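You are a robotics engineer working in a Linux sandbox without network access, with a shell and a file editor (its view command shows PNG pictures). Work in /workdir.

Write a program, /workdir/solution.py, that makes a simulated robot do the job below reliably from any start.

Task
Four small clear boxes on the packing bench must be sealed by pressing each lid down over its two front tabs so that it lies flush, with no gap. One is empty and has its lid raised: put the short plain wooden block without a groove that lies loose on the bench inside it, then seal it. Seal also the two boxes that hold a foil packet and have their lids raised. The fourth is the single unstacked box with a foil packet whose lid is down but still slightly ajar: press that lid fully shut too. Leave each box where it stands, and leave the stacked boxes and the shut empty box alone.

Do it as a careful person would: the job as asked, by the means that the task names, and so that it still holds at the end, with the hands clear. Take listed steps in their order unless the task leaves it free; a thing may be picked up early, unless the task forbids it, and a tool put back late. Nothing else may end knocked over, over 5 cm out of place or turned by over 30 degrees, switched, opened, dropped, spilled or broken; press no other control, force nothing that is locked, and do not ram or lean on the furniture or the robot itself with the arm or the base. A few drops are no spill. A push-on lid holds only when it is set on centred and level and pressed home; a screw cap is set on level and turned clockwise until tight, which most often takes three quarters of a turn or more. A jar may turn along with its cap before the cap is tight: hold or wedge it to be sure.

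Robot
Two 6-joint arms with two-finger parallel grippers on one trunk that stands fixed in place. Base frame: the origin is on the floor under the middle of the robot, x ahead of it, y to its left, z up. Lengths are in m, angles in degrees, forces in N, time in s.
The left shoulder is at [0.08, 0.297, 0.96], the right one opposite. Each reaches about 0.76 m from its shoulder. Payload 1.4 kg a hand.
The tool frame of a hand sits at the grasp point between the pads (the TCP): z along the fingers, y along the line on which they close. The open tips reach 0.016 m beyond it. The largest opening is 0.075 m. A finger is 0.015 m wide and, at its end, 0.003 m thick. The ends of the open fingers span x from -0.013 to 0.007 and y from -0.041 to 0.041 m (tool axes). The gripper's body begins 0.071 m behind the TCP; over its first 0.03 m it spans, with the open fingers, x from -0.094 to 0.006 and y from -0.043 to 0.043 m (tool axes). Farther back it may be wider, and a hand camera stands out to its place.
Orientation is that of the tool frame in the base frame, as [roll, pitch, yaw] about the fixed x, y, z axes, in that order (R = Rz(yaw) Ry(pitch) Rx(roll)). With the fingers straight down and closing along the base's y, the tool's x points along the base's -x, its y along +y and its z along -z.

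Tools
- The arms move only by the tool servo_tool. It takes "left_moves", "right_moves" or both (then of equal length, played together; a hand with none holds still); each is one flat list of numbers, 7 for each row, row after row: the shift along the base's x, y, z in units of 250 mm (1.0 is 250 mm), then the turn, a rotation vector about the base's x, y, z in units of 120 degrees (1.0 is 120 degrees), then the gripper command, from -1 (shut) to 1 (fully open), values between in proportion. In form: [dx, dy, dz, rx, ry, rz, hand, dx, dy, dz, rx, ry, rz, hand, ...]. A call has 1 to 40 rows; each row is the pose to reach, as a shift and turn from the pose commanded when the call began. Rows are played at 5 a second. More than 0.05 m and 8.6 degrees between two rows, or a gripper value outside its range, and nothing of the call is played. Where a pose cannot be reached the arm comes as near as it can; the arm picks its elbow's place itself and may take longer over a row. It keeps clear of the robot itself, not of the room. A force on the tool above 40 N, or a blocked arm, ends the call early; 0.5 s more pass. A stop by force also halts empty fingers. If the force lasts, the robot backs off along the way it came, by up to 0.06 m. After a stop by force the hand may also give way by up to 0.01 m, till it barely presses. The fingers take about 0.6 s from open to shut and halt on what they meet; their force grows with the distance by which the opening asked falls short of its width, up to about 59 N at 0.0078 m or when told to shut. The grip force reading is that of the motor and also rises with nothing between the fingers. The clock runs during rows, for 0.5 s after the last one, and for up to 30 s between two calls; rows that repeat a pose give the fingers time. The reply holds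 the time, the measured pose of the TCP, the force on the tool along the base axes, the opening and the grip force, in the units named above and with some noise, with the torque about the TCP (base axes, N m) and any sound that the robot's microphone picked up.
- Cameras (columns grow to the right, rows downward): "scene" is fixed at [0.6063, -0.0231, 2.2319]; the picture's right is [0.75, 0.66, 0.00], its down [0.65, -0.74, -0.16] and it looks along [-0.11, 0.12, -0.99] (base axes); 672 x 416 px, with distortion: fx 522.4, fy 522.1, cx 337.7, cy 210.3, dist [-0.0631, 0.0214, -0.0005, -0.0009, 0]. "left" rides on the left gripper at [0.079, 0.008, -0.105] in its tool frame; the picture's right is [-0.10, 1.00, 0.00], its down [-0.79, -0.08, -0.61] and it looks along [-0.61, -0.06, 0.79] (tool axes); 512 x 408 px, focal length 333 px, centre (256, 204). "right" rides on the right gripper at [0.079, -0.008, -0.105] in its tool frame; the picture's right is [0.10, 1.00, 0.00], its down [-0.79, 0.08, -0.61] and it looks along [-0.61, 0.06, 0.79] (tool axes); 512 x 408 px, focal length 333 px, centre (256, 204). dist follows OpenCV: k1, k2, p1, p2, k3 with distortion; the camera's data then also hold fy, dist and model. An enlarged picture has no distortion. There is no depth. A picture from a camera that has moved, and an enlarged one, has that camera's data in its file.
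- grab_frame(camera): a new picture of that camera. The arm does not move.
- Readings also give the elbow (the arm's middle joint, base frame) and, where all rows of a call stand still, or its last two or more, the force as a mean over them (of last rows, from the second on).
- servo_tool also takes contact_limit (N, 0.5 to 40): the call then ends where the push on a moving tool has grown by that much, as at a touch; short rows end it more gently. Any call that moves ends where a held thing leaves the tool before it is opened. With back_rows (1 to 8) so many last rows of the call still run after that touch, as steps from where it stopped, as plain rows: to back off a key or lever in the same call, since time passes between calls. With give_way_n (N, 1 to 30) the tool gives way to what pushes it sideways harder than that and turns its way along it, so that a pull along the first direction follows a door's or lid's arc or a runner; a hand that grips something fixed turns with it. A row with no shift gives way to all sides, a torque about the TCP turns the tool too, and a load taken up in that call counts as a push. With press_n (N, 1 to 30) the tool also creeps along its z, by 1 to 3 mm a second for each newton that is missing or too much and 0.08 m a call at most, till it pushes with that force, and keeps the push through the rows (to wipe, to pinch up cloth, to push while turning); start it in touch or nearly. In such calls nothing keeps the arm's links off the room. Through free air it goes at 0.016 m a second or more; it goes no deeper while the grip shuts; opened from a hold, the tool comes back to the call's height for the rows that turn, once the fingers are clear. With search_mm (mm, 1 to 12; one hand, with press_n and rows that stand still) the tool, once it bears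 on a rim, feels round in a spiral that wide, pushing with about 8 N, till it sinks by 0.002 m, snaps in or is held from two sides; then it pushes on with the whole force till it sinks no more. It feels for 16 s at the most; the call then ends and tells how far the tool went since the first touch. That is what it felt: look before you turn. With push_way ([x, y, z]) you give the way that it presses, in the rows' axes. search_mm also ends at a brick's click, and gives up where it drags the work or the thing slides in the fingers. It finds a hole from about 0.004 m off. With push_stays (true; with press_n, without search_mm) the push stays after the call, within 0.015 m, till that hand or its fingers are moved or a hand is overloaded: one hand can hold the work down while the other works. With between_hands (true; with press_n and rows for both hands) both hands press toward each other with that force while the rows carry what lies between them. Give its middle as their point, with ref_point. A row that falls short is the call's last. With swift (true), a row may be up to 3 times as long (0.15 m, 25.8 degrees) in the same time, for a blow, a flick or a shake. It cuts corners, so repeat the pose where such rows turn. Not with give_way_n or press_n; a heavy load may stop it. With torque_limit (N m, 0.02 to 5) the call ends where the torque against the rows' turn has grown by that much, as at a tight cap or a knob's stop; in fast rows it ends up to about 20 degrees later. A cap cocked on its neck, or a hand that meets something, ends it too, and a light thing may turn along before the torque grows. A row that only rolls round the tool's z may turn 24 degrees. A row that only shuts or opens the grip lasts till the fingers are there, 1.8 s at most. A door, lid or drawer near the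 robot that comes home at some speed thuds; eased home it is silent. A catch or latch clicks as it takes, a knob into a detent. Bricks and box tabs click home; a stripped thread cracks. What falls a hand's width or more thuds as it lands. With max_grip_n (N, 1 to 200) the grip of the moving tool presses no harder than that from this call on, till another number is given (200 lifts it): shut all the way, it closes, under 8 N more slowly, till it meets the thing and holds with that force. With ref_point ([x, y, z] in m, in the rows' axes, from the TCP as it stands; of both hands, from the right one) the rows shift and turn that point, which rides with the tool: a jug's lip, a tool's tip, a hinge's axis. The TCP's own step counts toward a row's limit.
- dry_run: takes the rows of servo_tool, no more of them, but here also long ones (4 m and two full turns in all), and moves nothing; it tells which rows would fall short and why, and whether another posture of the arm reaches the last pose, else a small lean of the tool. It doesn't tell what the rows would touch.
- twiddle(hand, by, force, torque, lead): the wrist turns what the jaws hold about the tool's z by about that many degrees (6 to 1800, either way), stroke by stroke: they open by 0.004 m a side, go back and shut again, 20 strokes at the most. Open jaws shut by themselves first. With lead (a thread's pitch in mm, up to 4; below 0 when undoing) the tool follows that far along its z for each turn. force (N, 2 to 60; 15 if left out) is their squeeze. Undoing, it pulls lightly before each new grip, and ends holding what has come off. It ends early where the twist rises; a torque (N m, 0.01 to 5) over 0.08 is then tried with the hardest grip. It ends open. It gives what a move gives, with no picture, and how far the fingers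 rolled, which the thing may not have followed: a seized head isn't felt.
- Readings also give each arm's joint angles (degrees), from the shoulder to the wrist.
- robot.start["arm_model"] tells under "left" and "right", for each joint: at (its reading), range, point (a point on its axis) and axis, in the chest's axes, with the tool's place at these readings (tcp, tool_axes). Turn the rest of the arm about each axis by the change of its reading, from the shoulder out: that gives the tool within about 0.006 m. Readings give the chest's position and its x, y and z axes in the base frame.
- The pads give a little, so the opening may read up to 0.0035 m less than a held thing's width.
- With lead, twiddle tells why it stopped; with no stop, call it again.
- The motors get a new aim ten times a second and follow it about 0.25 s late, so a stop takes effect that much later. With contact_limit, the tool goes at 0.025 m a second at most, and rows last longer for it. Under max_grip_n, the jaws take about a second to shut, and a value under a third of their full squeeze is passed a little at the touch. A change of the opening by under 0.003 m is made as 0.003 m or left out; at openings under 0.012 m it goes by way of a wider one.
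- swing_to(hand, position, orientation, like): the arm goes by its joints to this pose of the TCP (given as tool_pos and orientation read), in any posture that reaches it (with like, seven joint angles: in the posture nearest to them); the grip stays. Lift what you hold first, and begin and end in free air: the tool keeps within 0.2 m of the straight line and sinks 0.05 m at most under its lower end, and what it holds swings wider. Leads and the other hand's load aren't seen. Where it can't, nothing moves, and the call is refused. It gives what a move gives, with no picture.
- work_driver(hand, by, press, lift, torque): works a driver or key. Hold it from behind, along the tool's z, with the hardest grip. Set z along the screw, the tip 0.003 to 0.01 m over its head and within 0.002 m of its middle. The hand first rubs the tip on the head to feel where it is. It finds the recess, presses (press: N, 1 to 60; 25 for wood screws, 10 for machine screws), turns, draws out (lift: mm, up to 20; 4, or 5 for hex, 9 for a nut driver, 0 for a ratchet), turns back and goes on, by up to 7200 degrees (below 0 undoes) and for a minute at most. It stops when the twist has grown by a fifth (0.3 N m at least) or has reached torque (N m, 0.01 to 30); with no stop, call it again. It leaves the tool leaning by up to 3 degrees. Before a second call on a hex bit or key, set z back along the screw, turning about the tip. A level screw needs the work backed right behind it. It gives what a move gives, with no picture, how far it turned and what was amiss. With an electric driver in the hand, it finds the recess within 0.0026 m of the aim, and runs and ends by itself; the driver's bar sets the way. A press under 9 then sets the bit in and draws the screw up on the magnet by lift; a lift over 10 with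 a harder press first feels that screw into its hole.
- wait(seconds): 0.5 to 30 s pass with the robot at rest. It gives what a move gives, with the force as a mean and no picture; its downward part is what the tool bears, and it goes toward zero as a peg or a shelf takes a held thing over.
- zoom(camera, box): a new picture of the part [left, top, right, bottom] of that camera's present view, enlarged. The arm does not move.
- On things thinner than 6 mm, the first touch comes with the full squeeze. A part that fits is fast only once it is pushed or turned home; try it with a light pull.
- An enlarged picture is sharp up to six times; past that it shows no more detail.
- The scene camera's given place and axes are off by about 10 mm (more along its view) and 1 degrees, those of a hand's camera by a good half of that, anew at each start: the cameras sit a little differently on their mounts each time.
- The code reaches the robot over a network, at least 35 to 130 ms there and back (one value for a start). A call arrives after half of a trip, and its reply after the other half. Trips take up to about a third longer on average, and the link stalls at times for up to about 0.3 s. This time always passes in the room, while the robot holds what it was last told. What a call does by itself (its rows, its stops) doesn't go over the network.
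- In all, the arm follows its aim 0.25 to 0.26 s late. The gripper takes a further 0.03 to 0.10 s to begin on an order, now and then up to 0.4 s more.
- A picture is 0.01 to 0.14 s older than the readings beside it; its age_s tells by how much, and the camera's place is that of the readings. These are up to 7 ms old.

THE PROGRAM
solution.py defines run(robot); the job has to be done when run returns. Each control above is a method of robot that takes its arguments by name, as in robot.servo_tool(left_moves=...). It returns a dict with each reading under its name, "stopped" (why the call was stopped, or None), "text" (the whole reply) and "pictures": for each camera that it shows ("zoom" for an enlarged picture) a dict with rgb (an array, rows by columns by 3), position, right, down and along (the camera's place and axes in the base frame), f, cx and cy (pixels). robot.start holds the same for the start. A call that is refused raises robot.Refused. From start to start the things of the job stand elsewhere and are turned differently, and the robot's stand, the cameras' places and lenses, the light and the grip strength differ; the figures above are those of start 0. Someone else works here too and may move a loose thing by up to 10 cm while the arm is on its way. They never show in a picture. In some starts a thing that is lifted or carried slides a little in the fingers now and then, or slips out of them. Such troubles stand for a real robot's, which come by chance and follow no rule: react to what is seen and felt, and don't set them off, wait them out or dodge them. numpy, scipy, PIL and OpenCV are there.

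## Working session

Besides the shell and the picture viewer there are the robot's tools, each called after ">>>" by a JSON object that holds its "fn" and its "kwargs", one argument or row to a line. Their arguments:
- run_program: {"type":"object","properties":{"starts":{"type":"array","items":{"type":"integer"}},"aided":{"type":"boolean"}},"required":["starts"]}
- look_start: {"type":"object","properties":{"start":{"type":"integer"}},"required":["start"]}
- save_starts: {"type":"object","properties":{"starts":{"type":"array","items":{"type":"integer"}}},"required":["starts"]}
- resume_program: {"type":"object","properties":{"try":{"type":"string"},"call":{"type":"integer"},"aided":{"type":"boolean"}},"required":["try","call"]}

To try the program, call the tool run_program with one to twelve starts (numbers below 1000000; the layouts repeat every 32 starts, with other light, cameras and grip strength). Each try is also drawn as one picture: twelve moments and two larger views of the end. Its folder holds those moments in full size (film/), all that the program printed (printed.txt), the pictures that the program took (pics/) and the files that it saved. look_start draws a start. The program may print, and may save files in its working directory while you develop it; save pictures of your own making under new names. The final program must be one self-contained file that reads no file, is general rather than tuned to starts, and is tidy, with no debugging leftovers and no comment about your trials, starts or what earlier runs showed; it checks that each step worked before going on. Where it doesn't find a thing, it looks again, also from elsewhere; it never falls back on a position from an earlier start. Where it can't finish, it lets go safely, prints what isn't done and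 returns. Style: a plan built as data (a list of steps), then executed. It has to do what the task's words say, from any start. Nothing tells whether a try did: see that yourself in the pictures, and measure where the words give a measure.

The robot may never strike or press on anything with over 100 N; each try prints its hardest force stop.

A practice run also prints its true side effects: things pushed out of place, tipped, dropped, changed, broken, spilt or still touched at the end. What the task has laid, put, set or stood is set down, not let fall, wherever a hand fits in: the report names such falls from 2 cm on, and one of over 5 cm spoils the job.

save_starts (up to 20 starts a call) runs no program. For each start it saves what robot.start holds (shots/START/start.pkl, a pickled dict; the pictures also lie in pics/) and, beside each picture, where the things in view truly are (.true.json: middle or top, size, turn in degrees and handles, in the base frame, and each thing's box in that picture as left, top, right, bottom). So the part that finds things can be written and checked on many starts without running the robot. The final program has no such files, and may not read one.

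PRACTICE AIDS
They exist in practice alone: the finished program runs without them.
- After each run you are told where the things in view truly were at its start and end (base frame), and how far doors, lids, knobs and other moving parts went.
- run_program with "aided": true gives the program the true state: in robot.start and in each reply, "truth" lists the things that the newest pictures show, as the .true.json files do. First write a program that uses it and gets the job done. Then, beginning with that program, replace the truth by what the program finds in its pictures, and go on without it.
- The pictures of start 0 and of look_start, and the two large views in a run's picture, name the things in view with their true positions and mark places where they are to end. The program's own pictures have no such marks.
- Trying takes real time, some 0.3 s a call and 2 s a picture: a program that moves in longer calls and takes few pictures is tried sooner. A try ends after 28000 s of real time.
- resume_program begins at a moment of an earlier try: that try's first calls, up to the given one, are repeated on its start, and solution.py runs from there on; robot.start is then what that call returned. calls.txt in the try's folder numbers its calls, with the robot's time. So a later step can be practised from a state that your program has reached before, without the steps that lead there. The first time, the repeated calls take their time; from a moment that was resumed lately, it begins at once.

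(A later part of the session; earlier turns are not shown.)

```bash
cd /workdir && cat src/p2_things.py
```

```text
@dataclass(eq=False)
class Box:
    middle: np.ndarray                      # of the rim
    yaw: float                              # bearing from the middle to the hinge
    lid: float                              # 0 when shut
    score: float = 0.0
    foil: bool = True

    @property
    def axes(self):
        return turn(UP * self.yaw)

    @property
    def raised(self):
        return self.lid > RAISED

    def points(self, local):
        return self.middle + np.asarray(local) @ self.axes.T

    def on_lid(self, angle, radius, sideways=0.0, above=0.0):
        """A point over the outer face of the lid, with the lid at the given angle."""
        return self.points([HINGE, 0, 0] + turn([0, angle, 0]) @ [-radius, sideways, LID_TOP + above])

    def body(self):
        """The box without its lid as a list of solids (middle, axes, half sizes)."""
        return [(self.points([0, 0, -RIM / 2]), self.axes, [HINGE, HALF_WIDTH, RIM / 2])]

    def walls(self):
        sizes = [([HINGE - 0.003, 0, 0], [0.003, HALF_WIDTH]), ([0, HALF_WIDTH - 0.003, 0], [HINGE, 0.003])]
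        return [(self.points(sign * np.array(place) - UP * RIM / 2), self.axes, [*half, RIM / 2])
                for place, half in sizes for sign in (-1, 1)]

    def cover(self):
        """The lid and the loops on its front edge as solids."""
        axes = self.axes @ turn([0, self.lid, 0])
        return [(self.on_lid(self.lid, HINGE, 0, -0.005), axes, [HINGE, HALF_WIDTH, 0.005]),
                (self.on_lid(self.lid, 2 * HINGE, 0, -0.016), axes, [0.002, 0.052, 0.008])]


def grid(half_x, half_y, height, step=0.004):
    xs, ys = (np.linspace(-half, half, int(2 * half / step) + 1) for half in (half_x, half_y))
    return np.array(list(product(xs, ys, [height])))


def likeness(view, pose):
    """The correlation between the tint around a box and the layers of plastic that this pose would show."""
    size = 2 * int(0.12 * view.focal / ((pose[:3] - view.position) @ view.axes[:, 2])) + 1
    middle = np.round(view.project(pose[:3]))
    seen = np.clip(cv2.getRectSubPix(view.tint, (size, size), tuple(middle)), 0, 0.15)
    pixels = view.project(FILLED_OUTLINE.at(pose[None])[0][0]) - middle + size // 2
    rim, _, lid, *_ = edges = np.split(np.int32(np.round(pixels)), 5)
    layers = [cv2.polylines(np.zeros_like(seen), [edge], True, 1.0, 2) for edge in edges]
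    layers += [cv2.fillConvexPoly(np.zeros_like(seen), face, weight) for face, weight in ((rim, 0.4), (lid, 1.0))]
    drawn = cv2.GaussianBlur(np.minimum(sum(layers), 4), (0, 0), 1.0)
    disc = cv2.circle(np.zeros_like(seen), (size // 2, size // 2), size // 2, 1.0, -1) > 0
    return np.corrcoef(drawn[disc], seen[disc])[0, 1] if seen[disc].any() else 0.0


def find_boxes(view):
    """Every box in a view from straight above, the best match first."""
    below = np.r_[view.position[:2], BENCH + RIM]
    yaws = np.arange(0, 180, 4) * DEG
    votes = np.array([RIM_OUTLINE.votes(view, np.r_[below, 0, 0, yaw, 0]) for yaw in yaws])
    best, boxes = votes.max(0), []
    for _ in range(30):
        row, column = np.unravel_index(best.argmax(), best.shape)
        cv2.circle(best, (int(column), int(row)), 12, 0, -1)
        middle = view.on_level(2.0 * np.array([column, row]), BENCH + RIM)
        yaw = yaws[votes[:, row, column].argmax()]
        for flip, (lid, play) in product((0, np.pi), ((2 * DEG, 0), (UPRIGHT, 2 * DEG))):
            match, pose = maximise(lambda poses: FILLED_OUTLINE.match(view, poses),
                                   np.r_[middle, 0, 0, yaw + flip, lid],
                                   [0.003, 0.003, 0.006, 0, 0, 1.5 * DEG, play], 80, 10)
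            boxes.append(Box(pose[:3], pose[5], pose[6], match + likeness(view, pose)))
    kept = []
    for box in sorted(boxes, key=lambda box: -box.score):
        if all(np.linalg.norm((box.middle - other.middle)[:2]) > 0.09 for other in kept):
            inside = view.sample(view.colour, box.points(grid(0.03, 0.055, -0.006)))
            box.foil = np.mean(inside[:, 0] - inside[:, 1] > 0.1) > 0.2
            if np.mean(inside[:, 2] - inside[:, 0] > 0.3) < 0.2:      # a blue print is no box
                kept.append(box)
    return kept


def crowding(view, box):
    """The share of a box's near surroundings that is taken up by other clear boxes."""
    around = grid(0.09, 0.115, 0)
    around = around[(abs(around[:, 0]) > 0.066) | (abs(around[:, 1]) > 0.09)]
    return np.mean(view.sample(view.tint, box.points(around)) > 0.04)


def covered(view, box):
    """Whether the lid's tint lies over the strip just inside the box's rim."""
    strip = grid(0.045, 0.069, 0)
    strip = strip[(abs(strip[:, 0]) > 0.036) | (abs(strip[:, 1]) > 0.06)]
    return np.median(view.sample(view.tint, box.points(strip))) > 0.022


def fit_box(view, box, doubt):
    """The match and the pose of a box in a hand camera's view; doubt is how far the pose may be off."""
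    outline = FILLED_OUTLINE if box.foil else EMPTY_OUTLINE
    expected = np.r_[box.middle, 0, 0, box.yaw, box.lid]
    spread = np.r_[0.003, 0.003, 0.004, doubt[3:5] * 0.7, 1.2 * DEG, 1.5 * DEG * box.raised]

    def oddness(poses):
        return 0.002 * np.square((poses - expected)[..., 2:5] / doubt[2:5]).sum(-1)

    def best_of(seeds):
        fits = [maximise(lambda poses: outline.match(view, poses) - oddness(poses), seed, spread, 150, 20)
                for seed in seeds]
        return max(fits, key=lambda fit: fit[0] + 0.3 * likeness(view, fit[1]))

    guesses = []
    for draw in np.random.default_rng(0).normal(size=(40, 6)):
        pose = expected + np.r_[draw * doubt, 0]
        votes = outline.votes(view, pose)
        rows, columns = np.indices(votes.shape)
        column, row = view.project(box.middle) / 2
        votes *= np.hypot(columns - column, rows - row) < 40
        row, column = np.unravel_index(votes.argmax(), votes.shape)
        depth = (pose[:3] - view.position) @ view.axes[:, 2]
        pose[:3] = view.position + depth * view.rays(2.0 * np.array([column, row]))
        guesses.append((votes.max() - oddness(pose), pose))
    pose = best_of(pose for _, pose in sorted(guesses, key=lambda guess: -guess[0])[:5])[1]
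    if box.raised:
        swings = np.outer(np.arange(-25, 70) * DEG, np.eye(7)[6])
        pose = pose + swings[np.argmax(outline.match(view, pose + swings) - 0.02 * abs(swings[:, 6]))]
    along_sight = np.r_[unit(pose[:3] - view.position), 0, 0, 0, 0]
    return best_of(pose + step * along_sight for step in (-0.03, -0.015, 0, 0.015, 0.03))


# ---------------------------------------------------------------- the block

CORNERS = np.array(list(product((-0.5, 0.5), repeat=3))) * BLOCK
LONG_EDGES = np.concatenate(np.linspace(CORNERS[:4], CORNERS[4:], 12))
COMPASS = np.array([heading(angle)[:2] for angle in np.arange(0, 360, 10) * DEG])


@dataclass
class Block:
    middle: np.ndarray
    axes: np.ndarray
    misfit: float = 0.0                     # mean distance between its outline and the one seen

    @property
    def corners(self):
        return self.middle + CORNERS @ self.axes.T


def wood_patches(view):
    """The outlines of the patches that have the colour of fresh wood."""
    red, green, blue = np.moveaxis(view.colour, -1, 0)
    yellow = green - blue
    wood = (yellow > np.where(green > -1.1, 0.24, 0.32)) & (red > green) & (red - green < 0.5 * yellow)
    wood = cv2.morphologyEx(np.uint8(wood), cv2.MORPH_CLOSE, np.ones((3, 3)))
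    wood = cv2.morphologyEx(wood, cv2.MORPH_OPEN, np.ones((5, 5)))
    contours = cv2.findContours(wood, cv2.RETR_EXTERNAL, cv2.CHAIN_APPROX_SIMPLE)[0]
    return [np.float32(contour[:, 0]) for contour in contours if cv2.contourArea(contour) > 500]


def fit_block(view, patch, middle, axes, shifts, turns):
    """Match the block's silhouette to a patch; shifts and turns are its freedom along its own axes."""
    extents = (patch @ COMPASS.T).max(0) + 0.5
    scale = (middle - view.position) @ view.axes[:, 2] / view.focal
    frame = np.array(view.rgb.shape[1::-1]) - 0.5

    def misfit(changes):
        points = LONG_EDGES @ turn(changes[:, 3:]).swapaxes(1, 2) + changes[:, None, :3]
        pixels = view.project(points @ axes.T + middle)
        framed = np.clip(pixels, -0.5, frame)
        framed[abs(framed - pixels).max(-1) > 30] = patch.mean(0)
        return scale * abs((framed @ COMPASS.T).max(1) - extents).mean(1)

    freedom = np.r_[shifts, turns]
    change = maximise(lambda changes: -misfit(changes) - 1e-4 * np.square(changes / freedom).sum(1),
                      np.zeros(6), freedom / 2, 200, 25)[1]
    return Block(middle + axes @ change[:3], axes @ turn(change[3:]), misfit(change[None])[0])


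def find_blocks(view):
    """Whatever looks like the whole block, or a good part of it, lying flat on the bench."""
    blocks = []
    for patch in wood_patches(view):
        flat = np.float32(view.on_level(patch, BENCH + BLOCK[2] / 2)[:, :2])
        centre, (length, width), angle = cv2.minAreaRect(flat)
        solid = cv2.contourArea(flat) > 0.6 * length * width
        if solid and 0.04 < max(length, width) < 0.13 and 0.015 < min(length, width) < 0.06:
            axes = turn(UP * (angle + 90 * (width > length)) * DEG)
            blocks.append(fit_block(view, patch, np.r_[centre, BENCH + BLOCK[2] / 2], axes,
                                    [0.02, 0.02, 0.005], [1e-6, 1e-6, 15 * DEG]))
    return blocks


def lies_in(block, box):
    corners = (block.corners - box.middle) @ box.axes
    return bool(np.all(abs(corners[:, :2]) < [HINGE - 0.002, HALF_WIDTH - 0.002]) and corners[:, 2].mean() < -0.004)
```

```bash
cd /workdir && cat src/p3_arm.py
```

```text
# ---------------------------------------------------------------- the arms

OPEN, SHUT = 0.075, 0.0                     # openings of the fingers
TIP = np.array([0.0, 0.0, 0.016])           # the fingertips in tool axes
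SAFE_HEIGHT = BENCH + 0.175                 # above this a hand clears all that stands on the bench
JOINTS = [0, 1, 3, 4, 5, 6]                 # the joints that move, of the seven that are read
STIFFNESS = np.array([80.0, 80, 80, 10, 10, 10])                    # N m per radian
FRICTION = np.array([0, 0.7, 0.5, 0, 0, 0]) * DEG                   # lag before a joint bears a load
OVER_FINGERS = [106, 0, 406, 239]           # the part of a hand camera's picture that is enlarged
DECK = (np.array([0.06, 0, 0.85]), np.eye(3), [0.11, 0.43, 0.04])   # the plate that carries the arms


def hand_balls(opening):
    """Balls (x, y, z, radius in tool axes) that fill the fingers, the gripper's body and its camera."""
    balls = []
    for z, radius in ((0.014, 0.002), (0.002, 0.003), (-0.011, 0.004), (-0.024, 0.006),
                      (-0.04, 0.009), (-0.06, 0.012)):
        for x, side in product(np.linspace(0.006 - radius, 0.8 * z - 0.018 + radius, 3), (-1, 1)):
            balls.append((x, side * (opening / 2 + radius), z, radius))
    balls += [(x, y, -0.086, 0.017) for x in (-0.079, -0.044, -0.009) for y in (-0.035, 0, 0.035)]
    balls += [(-0.044, 0, -0.125, 0.04), (-0.044, 0, -0.175, 0.055),
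              (0.03, 0, -0.125, 0.012), (0.085, 0, -0.115, 0.025)]
    return np.array(balls)


def clearance(position, axes, balls, solids):
    """The least distance between balls that ride with the tool and the solids, for one pose or many."""
    centres = position[..., None, :] + balls[:, :3] @ axes.swapaxes(-1, -2)
    least = np.inf
    for middle, solid_axes, half in solids:
        if np.max(abs((position - middle) @ solid_axes) - half, axis=-1).min() > 0.2:
            continue
        beyond = abs((centres - middle) @ solid_axes) - half
        distance = np.linalg.norm(np.maximum(beyond, 0), axis=-1) + np.minimum(beyond.max(-1), 0)
        least = np.minimum(least, (distance - balls[:, 3]).min(-1))
    return least


def lowest(position, axes, opening=OPEN):
    """The height of the hand's lowest point."""
    balls = hand_balls(opening)
    return position[..., 2] + (axes[..., 2, :] @ balls[:, :3].T - balls[:, 3]).min(-1)


def overhead(position, axes):
    """The same pose, raised as far as needed to clear everything on the bench."""
    return position + UP * max(0, SAFE_HEIGHT - lowest(position, axes)), axes


class Linkage:
    """Kinematics of an arm: a turntable, three parallel joints, a side bend and a roll."""

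    def __init__(self, model, chest):
        self.home = np.radians(model["at"])[JOINTS]
        self.limits = np.radians(model["range"])[JOINTS]
        self.points = np.array(model["point"])[JOINTS] + chest
        self.ways = unit(np.array(model["axis"])[JOINTS])
        self.tcp = np.array(model["tcp"]) + chest
        self.tool = turn(turn_of(np.transpose(model["tool_axes"])))
        self.base, shoulder, elbow, wrist, bend, roll = self.points
        outward = unit(np.cross(self.ways[1], UP))
        knuckle = bend + self.ways[4] * ((roll - bend) @ self.ways[4])
        self.shoulder = np.array([(shoulder - self.base) @ outward, shoulder[2]])
        self.lengths = [np.hypot(link @ outward, link[2])
                        for link in np.diff([shoulder, elbow, wrist, knuckle], axis=0)]
        self.hand = self.tool.T @ (self.tcp - knuckle)
        self.signs = np.sign([self.ways[0, 2], 1, 1, 1, self.ways[4] @ outward, self.ways[5] @ self.tool[:, 2]])
        self.zeros = np.zeros(6)
        self.zeros = self.home - self.inverse(self.tcp, self.tool)
        self.limits[2, 0] = self.zeros[2] + 8 * DEG         # the elbow is never quite stretched

    def forward(self, joints):
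        position, axes = self.tcp, self.tool
        for point, rotation in zip(self.points[::-1], turn(self.ways * (joints - self.home)[:, None])[::-1]):
            position, axes = point + rotation @ (position - point), rotation @ axes
        return position, axes

    def inverse(self, position, axes):
        """The joint angles for one pose or many; the elbow is straight where it is out of reach."""
        upper, fore, last = self.lengths
        knuckle = position - axes @ self.hand
        dx, dy = np.moveaxis(knuckle - self.base, -1, 0)[:2]
        swing = np.arctan2(dy, dx)
        local = turn(-swing[..., None] * UP) @ axes
        pitch = np.arctan2(local[..., 0, 2], local[..., 2, 2]) % (2 * np.pi)
        side = np.arcsin(np.clip(local[..., 1, 2], -1, 1))
        roll = np.arctan2(local[..., 1, 0], local[..., 1, 1])
        out = np.hypot(dx, dy) - self.shoulder[0] - last * np.sin(pitch)
        rise = knuckle[..., 2] - self.shoulder[1] - last * np.cos(pitch)
        elbow = np.arccos(np.clip((out ** 2 + rise ** 2 - upper ** 2 - fore ** 2) / (2 * upper * fore), -1, 1))
        lift = np.arctan2(out, rise) - np.arctan2(fore * np.sin(elbow), upper + fore * np.cos(elbow))
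        return self.zeros + self.signs * np.stack([swing, lift, elbow, pitch - lift - elbow, side, roll], -1)

    def jacobian(self, joints, point):
        """How a point that rides with the tool shifts (three rows) and turns (three rows) with each joint."""
        position, axes = self.forward(joints)
        columns = []
        for nudge in 1e-4 * np.eye(6):
            moved, turned = self.forward(joints + nudge)
            rotation = turned @ axes.T
            columns.append(np.r_[moved + rotation @ (point - position) - point, turn_of(rotation)] / 1e-4)
        return np.transpose(columns)


class HandCamera:
    """A hand's camera; where it really sits on its mount is read off the open fingers."""

    # A finger's edge as the camera sees it, in tool axes: up the outside and down the pad.
    FINGER = np.array([[6.5, 53.5, -34], [6.5, 44.6, -11.4], [6.5, 40.3, 14.5], [6.5, 39.0, 16],
                       [5.6, 37.5, 16], [-4.3, 37.5, 16], [-24, 37.5, -8.5]]) / 1000

    def __init__(self, picture, position, axes):
        self.mount = View(picture)
        self.mount.position = axes.T @ (self.mount.position - position)
        self.mount.axes = axes.T @ self.mount.axes
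        self.shift = np.zeros(3)
        self.brightness = 0

    def calibrate(self, rgb):
        self.brightness = self.brightness + np.log(np.float32(rgb).mean(2) + 40)
        brightness = cv2.GaussianBlur(self.brightness, (0, 0), 1.0)
        edge = np.concatenate([np.linspace(a, b, 2 + int(np.linalg.norm(b - a) / 0.002), endpoint=False)
                               for a, b in zip(self.FINGER, self.FINGER[1:])])

        def contrast(shifts):
            total = 0
            for side in (-1, 1):
                pixels = self.mount.project(edge * [1, side, 1] - shifts[:, None])
                outward = unit(np.gradient(pixels, axis=1))[..., ::-1] * [-side, side]
                outside, inside = (cv2.remap(brightness, np.float32(pixels + gap * outward), None, cv2.INTER_LINEAR)
                                   for gap in (2, -2))
                total = total + (outside - inside).mean(1)
            return total

        self.shift = maximise(contrast, self.shift, [0.005] * 3, 600, 10)[1]


class Arm:
    """One arm.  Its poses are true ones: what it has learnt of its joints' errors is allowed for."""

    def __init__(self, robot, side):
        self.robot, self.side = robot, side
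        self.linkage = Linkage(robot.start["arm_model"][side], robot.start["chest position"])
        self.clicks = 0
        self.read(robot.start)
        self.ordered, self.ordered_pose, self.opening = self.joints, self.reading, OPEN
        self.camera = HandCamera(robot.start["pictures"][side], *self.reading)
        self.errors = np.zeros(9)           # of the six joints' zeros and of the arm's place
        spread = np.r_[np.array([1.2, 0.7, 2, 2, 2, 2]) * DEG, 0.015, 0.015, 0.005]
        true_at_home = np.eye(9)
        true_at_home[6:, :6] = -self.linkage.jacobian(self.joints, self.reading[0])[:3]
        self.doubt = true_at_home @ np.diag(spread ** 2) @ true_at_home.T
        self.place = None                   # "parked", or the box that it has just looked at

    def read(self, reply):
        angles = reply[f"{self.side}_orientation"]
        self.reading = (np.array(reply[f"{self.side}_tool_pos"]),
                        Rotation.from_euler("xyz", angles, degrees=True).as_matrix())
        self.joints = np.radians(reply[f"{self.side}_joint angles"])[JOINTS]
        self.width = reply[f"{self.side}_width"]
        self.clicks += "click" in str(reply.get("heard"))

    def pose(self, joints=None):
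        position, axes = self.linkage.forward((self.joints if joints is None else joints) + self.errors[:6])
        return position + self.errors[6:], axes

    def tip(self):
        position, axes = self.pose()
        return position + axes @ TIP

    def solve(self, position, axes):
        return self.linkage.inverse(position - self.errors[6:], axes) - self.errors[:6]

    def margin(self, position, axes):
        """How far the joints stay from their limits; negative where a pose is out of reach."""
        joints, (low, high) = self.solve(position, axes), self.linkage.limits.T
        truly_bent = joints[..., 2] + self.errors[2] - low[2]
        return np.minimum(np.minimum(joints - low, high - joints).min(-1), truly_bent)

    def aim(self, position, axes):
        """The joint angles for a pose; the hand is tilted outward where it does not reach otherwise."""
        tilts = np.arange(0, 60) * DEG
        tilted = turn(tilts[:, None] * unit(np.cross(position - self.linkage.base, UP))) @ axes
        ease = np.minimum(self.margin(position, tilted), 1.5 * DEG) - 0.05 * tilts
        return self.solve(position, tilted[ease.argmax()])

    def leverage(self, point):
        """How a point that rides with the tool moves with each of the arm's errors."""
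        return np.c_[self.linkage.jacobian(self.joints + self.errors[:6], point - self.errors[6:]), np.eye(6, 3)]

    def uncertainty(self, point, noise):
        """How far off the place and turn of a thing may seem when seen from the present pose."""
        leverage = self.leverage(point)
        return np.sqrt(np.diag(leverage @ self.doubt @ leverage.T) + noise ** 2)

    def learn(self, point, discrepancy, noise):
        """Kalman update from a thing that seems to lie off by discrepancy; gives the part now explained."""
        leverage = self.leverage(point)
        gain = self.doubt @ leverage.T @ np.linalg.inv(leverage @ self.doubt @ leverage.T + np.diag(noise ** 2))
        self.errors = self.errors - gain @ discrepancy
        self.doubt = self.doubt - gain @ leverage @ self.doubt
        return leverage @ gain @ discrepancy

    def look(self, sharp=False):
        """A picture of the hand's camera, with the place and axes that the camera truly has."""
        view = View(self.robot.grab_frame(camera=self.side)["pictures"][self.side])
        mount = self.camera.mount
        if self.width > OPEN - 0.001:
            self.camera.calibrate(view.rgb)
        if sharp:
            view.paste(View(self.robot.zoom(camera=self.side, box=OVER_FINGERS)["pictures"]["zoom"]))
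        axes = turn(turn_of(view.axes @ mount.axes.T))
        settled = view.position - axes @ mount.position, axes
        self.joints = self.joints + wrap(self.linkage.inverse(*settled) - self.linkage.inverse(*self.reading))
        self.reading = settled
        position, axes = self.pose()
        view.position, view.axes = position + axes @ (mount.position + self.camera.shift), axes @ mount.axes
        return view

    def follow(self, waypoints, speed=0.2, opening=None, pause=0):
        """Go through the given joint angles; raises Trouble where the robot cuts the move short."""
        self.opening = self.opening if opening is None else opening
        self.place = None
        low, high = self.linkage.limits.T
        waypoints = np.clip(waypoints, low + 0.5 * DEG, high - 0.5 * DEG)
        path = []
        for start, end in zip([self.ordered, *waypoints], waypoints):
            poses = [self.linkage.forward(joints) for joints in np.linspace(start, end, 5)]
            shift, angle = 4 * np.max([apart(*pair) for pair in zip(poses, poses[1:])], axis=0)
            path += list(np.linspace(start, end, int(max(5 * shift / speed, angle / (7.5 * DEG))) + 2)[1:])
        path += path[-1:] * pause
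        for first in range(0, len(path), 40):
            moves = []
            for joints in path[first:first + 40]:
                position, axes = self.linkage.forward(joints)
                moves += [*(position - self.ordered_pose[0]) / 0.25,
                          *turn_of(axes @ self.ordered_pose[1].T) / (120 * DEG), 2 * self.opening / OPEN - 1]
            reply = self.robot.servo_tool(**{f"{self.side}_moves": [float(value) for value in moves]})
            self.read(reply)
            if reply["stopped"] or "out of reach" in reply["text"]:
                self.give_up(reply["stopped"] or "out of reach")
            self.ordered, self.ordered_pose = joints, (position, axes)

    def give_up(self, reason):
        """After a move that was cut short, the next one counts from where the arm has got to."""
        self.ordered, self.ordered_pose = self.joints, self.reading
        raise Trouble(f"the {self.side} arm did not finish its move ({reason})")

    def straight(self, *corners):
        """Poses along straight lines between the given ones; the hand turns as suits its joints."""
        poses = []
        for start, end in zip(corners, corners[1:]):
            first, last = self.aim(*start), self.aim(*end)
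            count = 1 + int(max(apart(start, end)[0] / 0.018, abs(last - first).max() / (5 * DEG)))
            poses += [(start[0] + share * (end[0] - start[0]), self.pose(first + share * (last - first))[1])
                      for share in np.arange(1, count + 1) / count]
        return poses

    def glide(self, *poses, speed=0.1, opening=None):
        """Go in straight lines through the given poses."""
        self.follow([self.aim(*pose) for pose in self.straight(self.pose(self.ordered), *poses)], speed, opening)

    def edge_to(self, position, axes):
        """A short move that makes up for the lag of the joints, as it was at the end of the last one."""
        lag = np.clip(self.ordered - self.joints, -2.5 * DEG, 2.5 * DEG)
        self.follow([self.aim(position, axes) + lag], 0.05, pause=1)

    def grip(self, opening):
        self.follow([self.ordered], opening=opening, pause=3)

    def rise(self):
        pose = self.pose(self.ordered)
        if lowest(*pose) < SAFE_HEIGHT - 0.01:
            self.glide(overhead(*pose), speed=0.2)

    def travel(self, position, axes, opening):
        """Go up, then across by the joints, to the safe height over a pose."""
        self.rise()
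        first, last = self.ordered, self.aim(*overhead(position, axes))
        shares = np.linspace(0, 1, 2 + int(abs(last - first).max() / (12 * DEG)))[1:]
        self.follow([self.aim(*overhead(*self.pose(first + share * (last - first)))) for share in shares],
                    opening=opening, pause=2)
        if np.any(apart(self.ordered_pose, self.reading) > np.array([0.025, 4 * DEG])):
            self.give_up("it came to rest elsewhere")

    def park(self):
        """Fold the arm away to its own side, out of the overhead camera's view of the bench."""
        if self.place != "parked":
            swing = turn(UP * np.sign(self.linkage.base[1]) * 85 * DEG)
            self.travel(self.linkage.base + swing @ [0.24, 0, 0.14], swing @ turn([0, 160 * DEG, 0]), OPEN)
            self.place = "parked"
```

```bash
cd /workdir && cat src/p4_plan.py
```

```text
# ---------------------------------------------------------------- choosing poses

IMPOSSIBLE = 1000.0                         # the cost of a pose that is out of reach
AROUND_BLOCK, OFF_BLOCK = 0.048, 0.036      # openings to take the block and to let it go
SWEEP_RADIUS = 0.084                        # from the hinge to where a raised lid is pushed over


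@dataclass
class Choice:
    cost: float
    position: np.ndarray
    axes: np.ndarray
    detail: object = None

    def pose(self, shift=0.0):
        if self.cost >= IMPOSSIBLE:
            raise Trouble("it is out of reach")
        return self.position + shift, self.axes


def cheapest(costs, positions, axes, details=None):
    best = int(np.argmin(costs))
    return Choice(costs[best], positions[best], axes[best], None if details is None else details[best])


def options(*values):
    """All combinations of the values, as one array for each."""
    return np.array(list(product(*values)), float).T


def pointing(arm, target, tilt, lean, roll):
    """Tool axes that point down, tilted away from the arm's base, leant aside and rolled (degrees)."""
    angles = np.column_stack([180 - tilt, lean, roll])
    return turn(UP * bearing(target - arm.linkage.base)) @ Rotation.from_euler("YXZ", angles, degrees=True).as_matrix()


def strain(arm, position, axes, opening, solids):
    """The cost of coming near a joint's limit, the bench or a solid."""
    margin = arm.margin(position, axes)
    gap = np.minimum(clearance(position, axes, hand_balls(opening), solids),
                     lowest(position, axes, opening) - BENCH + 0.009)
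    return (np.square(np.clip(6 - margin / DEG, 0, 6) / 3) + IMPOSSIBLE * (margin < 0)
            + np.square(np.maximum(0.012 - gap, 0) / 0.005))


def effort(arm, position, axes):
    return np.linalg.norm(arm.solve(position, axes) - arm.joints, axis=-1) / (150 * DEG)


def choose_lookout(arm, box, used):
    """A pose from which the hand's camera sees a box steeply from the front, and not along a used way."""
    tilt, lean, roll = options(range(-15, 75, 5), range(-45, 46, 15), range(-110, 111, 10))
    axes, mount = pointing(arm, box.middle, tilt, lean, roll), arm.camera.mount
    ways = axes @ unit(mount.axes @ [0, -0.27, 1])
    position = box.middle - axes @ mount.position
    distance = np.maximum((SAFE_HEIGHT - lowest(position, axes)) / np.maximum(-ways[:, 2], 0.1), 0.25)
    position = position - distance[:, None] * ways
    cost = np.arccos(ways @ box.axes @ unit([0.45, 0, -1])) / (20 * DEG) + distance / 0.06
    cost += strain(arm, position, axes, OPEN, [DECK]) + effort(arm, position, axes)
    cost += sum(5 * (ways @ way > np.cos(15 * DEG)) for way in used)
    return cheapest(cost, position, axes, ways)


def choose_sweep(arm, box, solids):
    """A pose with the shut fingertips behind a raised lid; the detail is their place along the hinge."""
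    choices = []
    tilt, lean, roll = options(range(-10, 65, 5), range(-30, 31, 15), range(-105, 106, 15))
    axes = pointing(arm, box.middle, tilt, lean, roll)
    for sideways, gap in product((-0.045, 0, 0.045), (0.018, 0.028, 0.04)):
        behind, *on_the_way = (box.on_lid(angle, SWEEP_RADIUS, sideways, above) - axes @ TIP
                               for angle, above in ((box.lid, gap), (50 * DEG, 0), (15 * DEG, 0)))
        cost = np.hypot(tilt, lean) / 30 + abs(sideways) / 0.04 + gap / 0.02 + effort(arm, behind, axes)
        cost += strain(arm, behind - 0.004 * box.axes[:, 0], axes, SHUT, solids + box.cover())
        cost += sum(strain(arm, position, axes, SHUT, solids + box.body()) for position in on_the_way)
        choices.append(cheapest(cost, behind, axes, [sideways] * len(cost)))
    return min(choices, key=lambda choice: choice.cost)


def choose_press(arm, box, radius, solids):
    """A steep pose with the shut fingertips on the lid, at about the given distance from the hinge.

    The fingertips are kept near the arm's own plane, so that the push does not work the box sideways.
    """
    tilt, lean, roll, sideways, nearer = options(range(0, 84, 2), range(-15, 16, 3), range(-105, 106, 15),
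                                                 (-0.02, 0, 0.02), (0, 0.006))
    axes = pointing(arm, box.middle, tilt, lean, roll)
    spot = box.on_lid(box.lid, radius) + np.column_stack([-nearer, sideways]) @ box.axes[:, :2].T
    position = spot - axes @ TIP
    knuckle = position - axes @ arm.linkage.hand
    off_plane = np.cross(unit((knuckle - arm.linkage.base) * [1, 1, 0]), spot - knuckle)[:, 2]
    cost = tilt / 15 + abs(lean) / 20 + abs(sideways) / 0.04 + nearer / 0.004 + effort(arm, position, axes)
    cost += 1.5 * (1 - abs(axes[:, :, 0] @ box.axes[:, 1])) + abs(off_plane) * tilt
    cost += strain(arm, position - 0.003 * UP, axes, SHUT, [])
    few = np.argsort(cost)[:2000]
    cost = cost[few] + strain(arm, position[few] - 0.003 * UP, axes[few], SHUT, solids + box.body())
    return cheapest(cost, position[few], axes[few])


def choose_laying(arm, box, held, solids, most_turn=np.pi):
    """The pose that lays the held block (given in tool axes) on a box's floor, leaning away from the lid."""
    end, lean, skew, back = options((-90, 90), range(10, 55, 5), range(-20, 21, 10), (-0.014, -0.007, 0, 0.007, 0.014))
    lying = box.axes @ Rotation.from_euler("ZYZ", np.column_stack([skew, -lean, end]), degrees=True).as_matrix()
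    corners = CORNERS @ lying.swapaxes(1, 2) @ box.axes
    middle = box.points(np.column_stack([back, 0 * back, 0.004 - RIM - corners[..., 2].min(1)]))
    axes = lying @ held.axes.T
    position = middle - axes @ held.middle
    solids = solids + box.walls() + box.cover()
    room = HINGE - 0.008 - abs(back) - corners[..., 0].max(1)
    cost = lean / 30 + abs(skew) / 20 + np.square(np.maximum(0.018 - room, 0) / 0.005)
    cost += strain(arm, position, axes, OFF_BLOCK, solids) + strain(arm, position + 0.04 * UP, axes, OFF_BLOCK, solids)
    cost += IMPOSSIBLE * (np.linalg.norm(turn_of(axes @ arm.pose()[1].T), axis=1) > most_turn)
    return cheapest(cost + 0.5 * effort(arm, position, axes), position, axes)


def choose_route(arm, box, held, start, goal, solids):
    """The corners of a way for the held block: straight, round the box's front, or else over the top."""
    inward = box.axes[:, 0]
    corner = start[0] + inward * ((goal[0] - start[0]) @ inward)
    routes = [[start, goal], [start, (corner, start[1]), goal], [start, overhead(*start), overhead(*goal), goal]]
    block = [[*held.middle + along * held.axes[:, 0], 0.016] for along in np.linspace(-0.036, 0.036, 5)]
    balls = np.r_[hand_balls(BLOCK[1]), block]

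    def cost(route):
        positions, axes = map(np.array, zip(*arm.straight(*route)))
        gaps = clearance(positions, axes, balls, solids + box.cover())
        return len(route) + np.max(np.maximum(0.02 - gaps, 0)) / 0.004

    return min(routes, key=cost)


def backing_off(axes):
    """The way back from a grasp that keeps the block in the hand camera's view."""
    return axes @ [0.3, 0, -1]


def choose_grasp(arm, block, box, solids):
    """A grasp across the block that also suits laying it in the box; the detail is the block in tool axes."""
    choices = []
    end, lean = options((0, 180), (-30, -15, 0, 15, 30))
    lying = block.axes @ Rotation.from_euler("ZX", np.column_stack([end, lean]), degrees=True).as_matrix()
    for pitch, along in product(np.arange(-40, 41, 10) * DEG, (-0.018, 0, 0.018)):
        in_hand = turn([0, np.pi - pitch, 0]).T
        held = Block(TIP - in_hand @ [along, 0, 0.005 * (1 + abs(np.sin(pitch))) - BLOCK[2] / 2], in_hand)
        axes = lying @ in_hand.T
        position = block.middle - axes @ held.middle + UP * 0.012 * abs(np.sin(lean * DEG))[:, None]
        hover = position + 0.05 * backing_off(axes)
        around = solids + box.walls() + box.cover()
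        cost = abs(pitch) / (25 * DEG) + abs(along) / 0.015 + abs(lean) / 10 + effort(arm, position, axes)
        cost += strain(arm, position, axes, AROUND_BLOCK, around) + choose_laying(arm, box, held, solids).cost
        cost += sum(strain(arm, hover + rise * UP, axes, OPEN, around) for rise in (0, 0.05))
        choices.append(cheapest(cost, position, axes, [held] * len(cost)))
    return min(choices, key=lambda choice: choice.cost)
```

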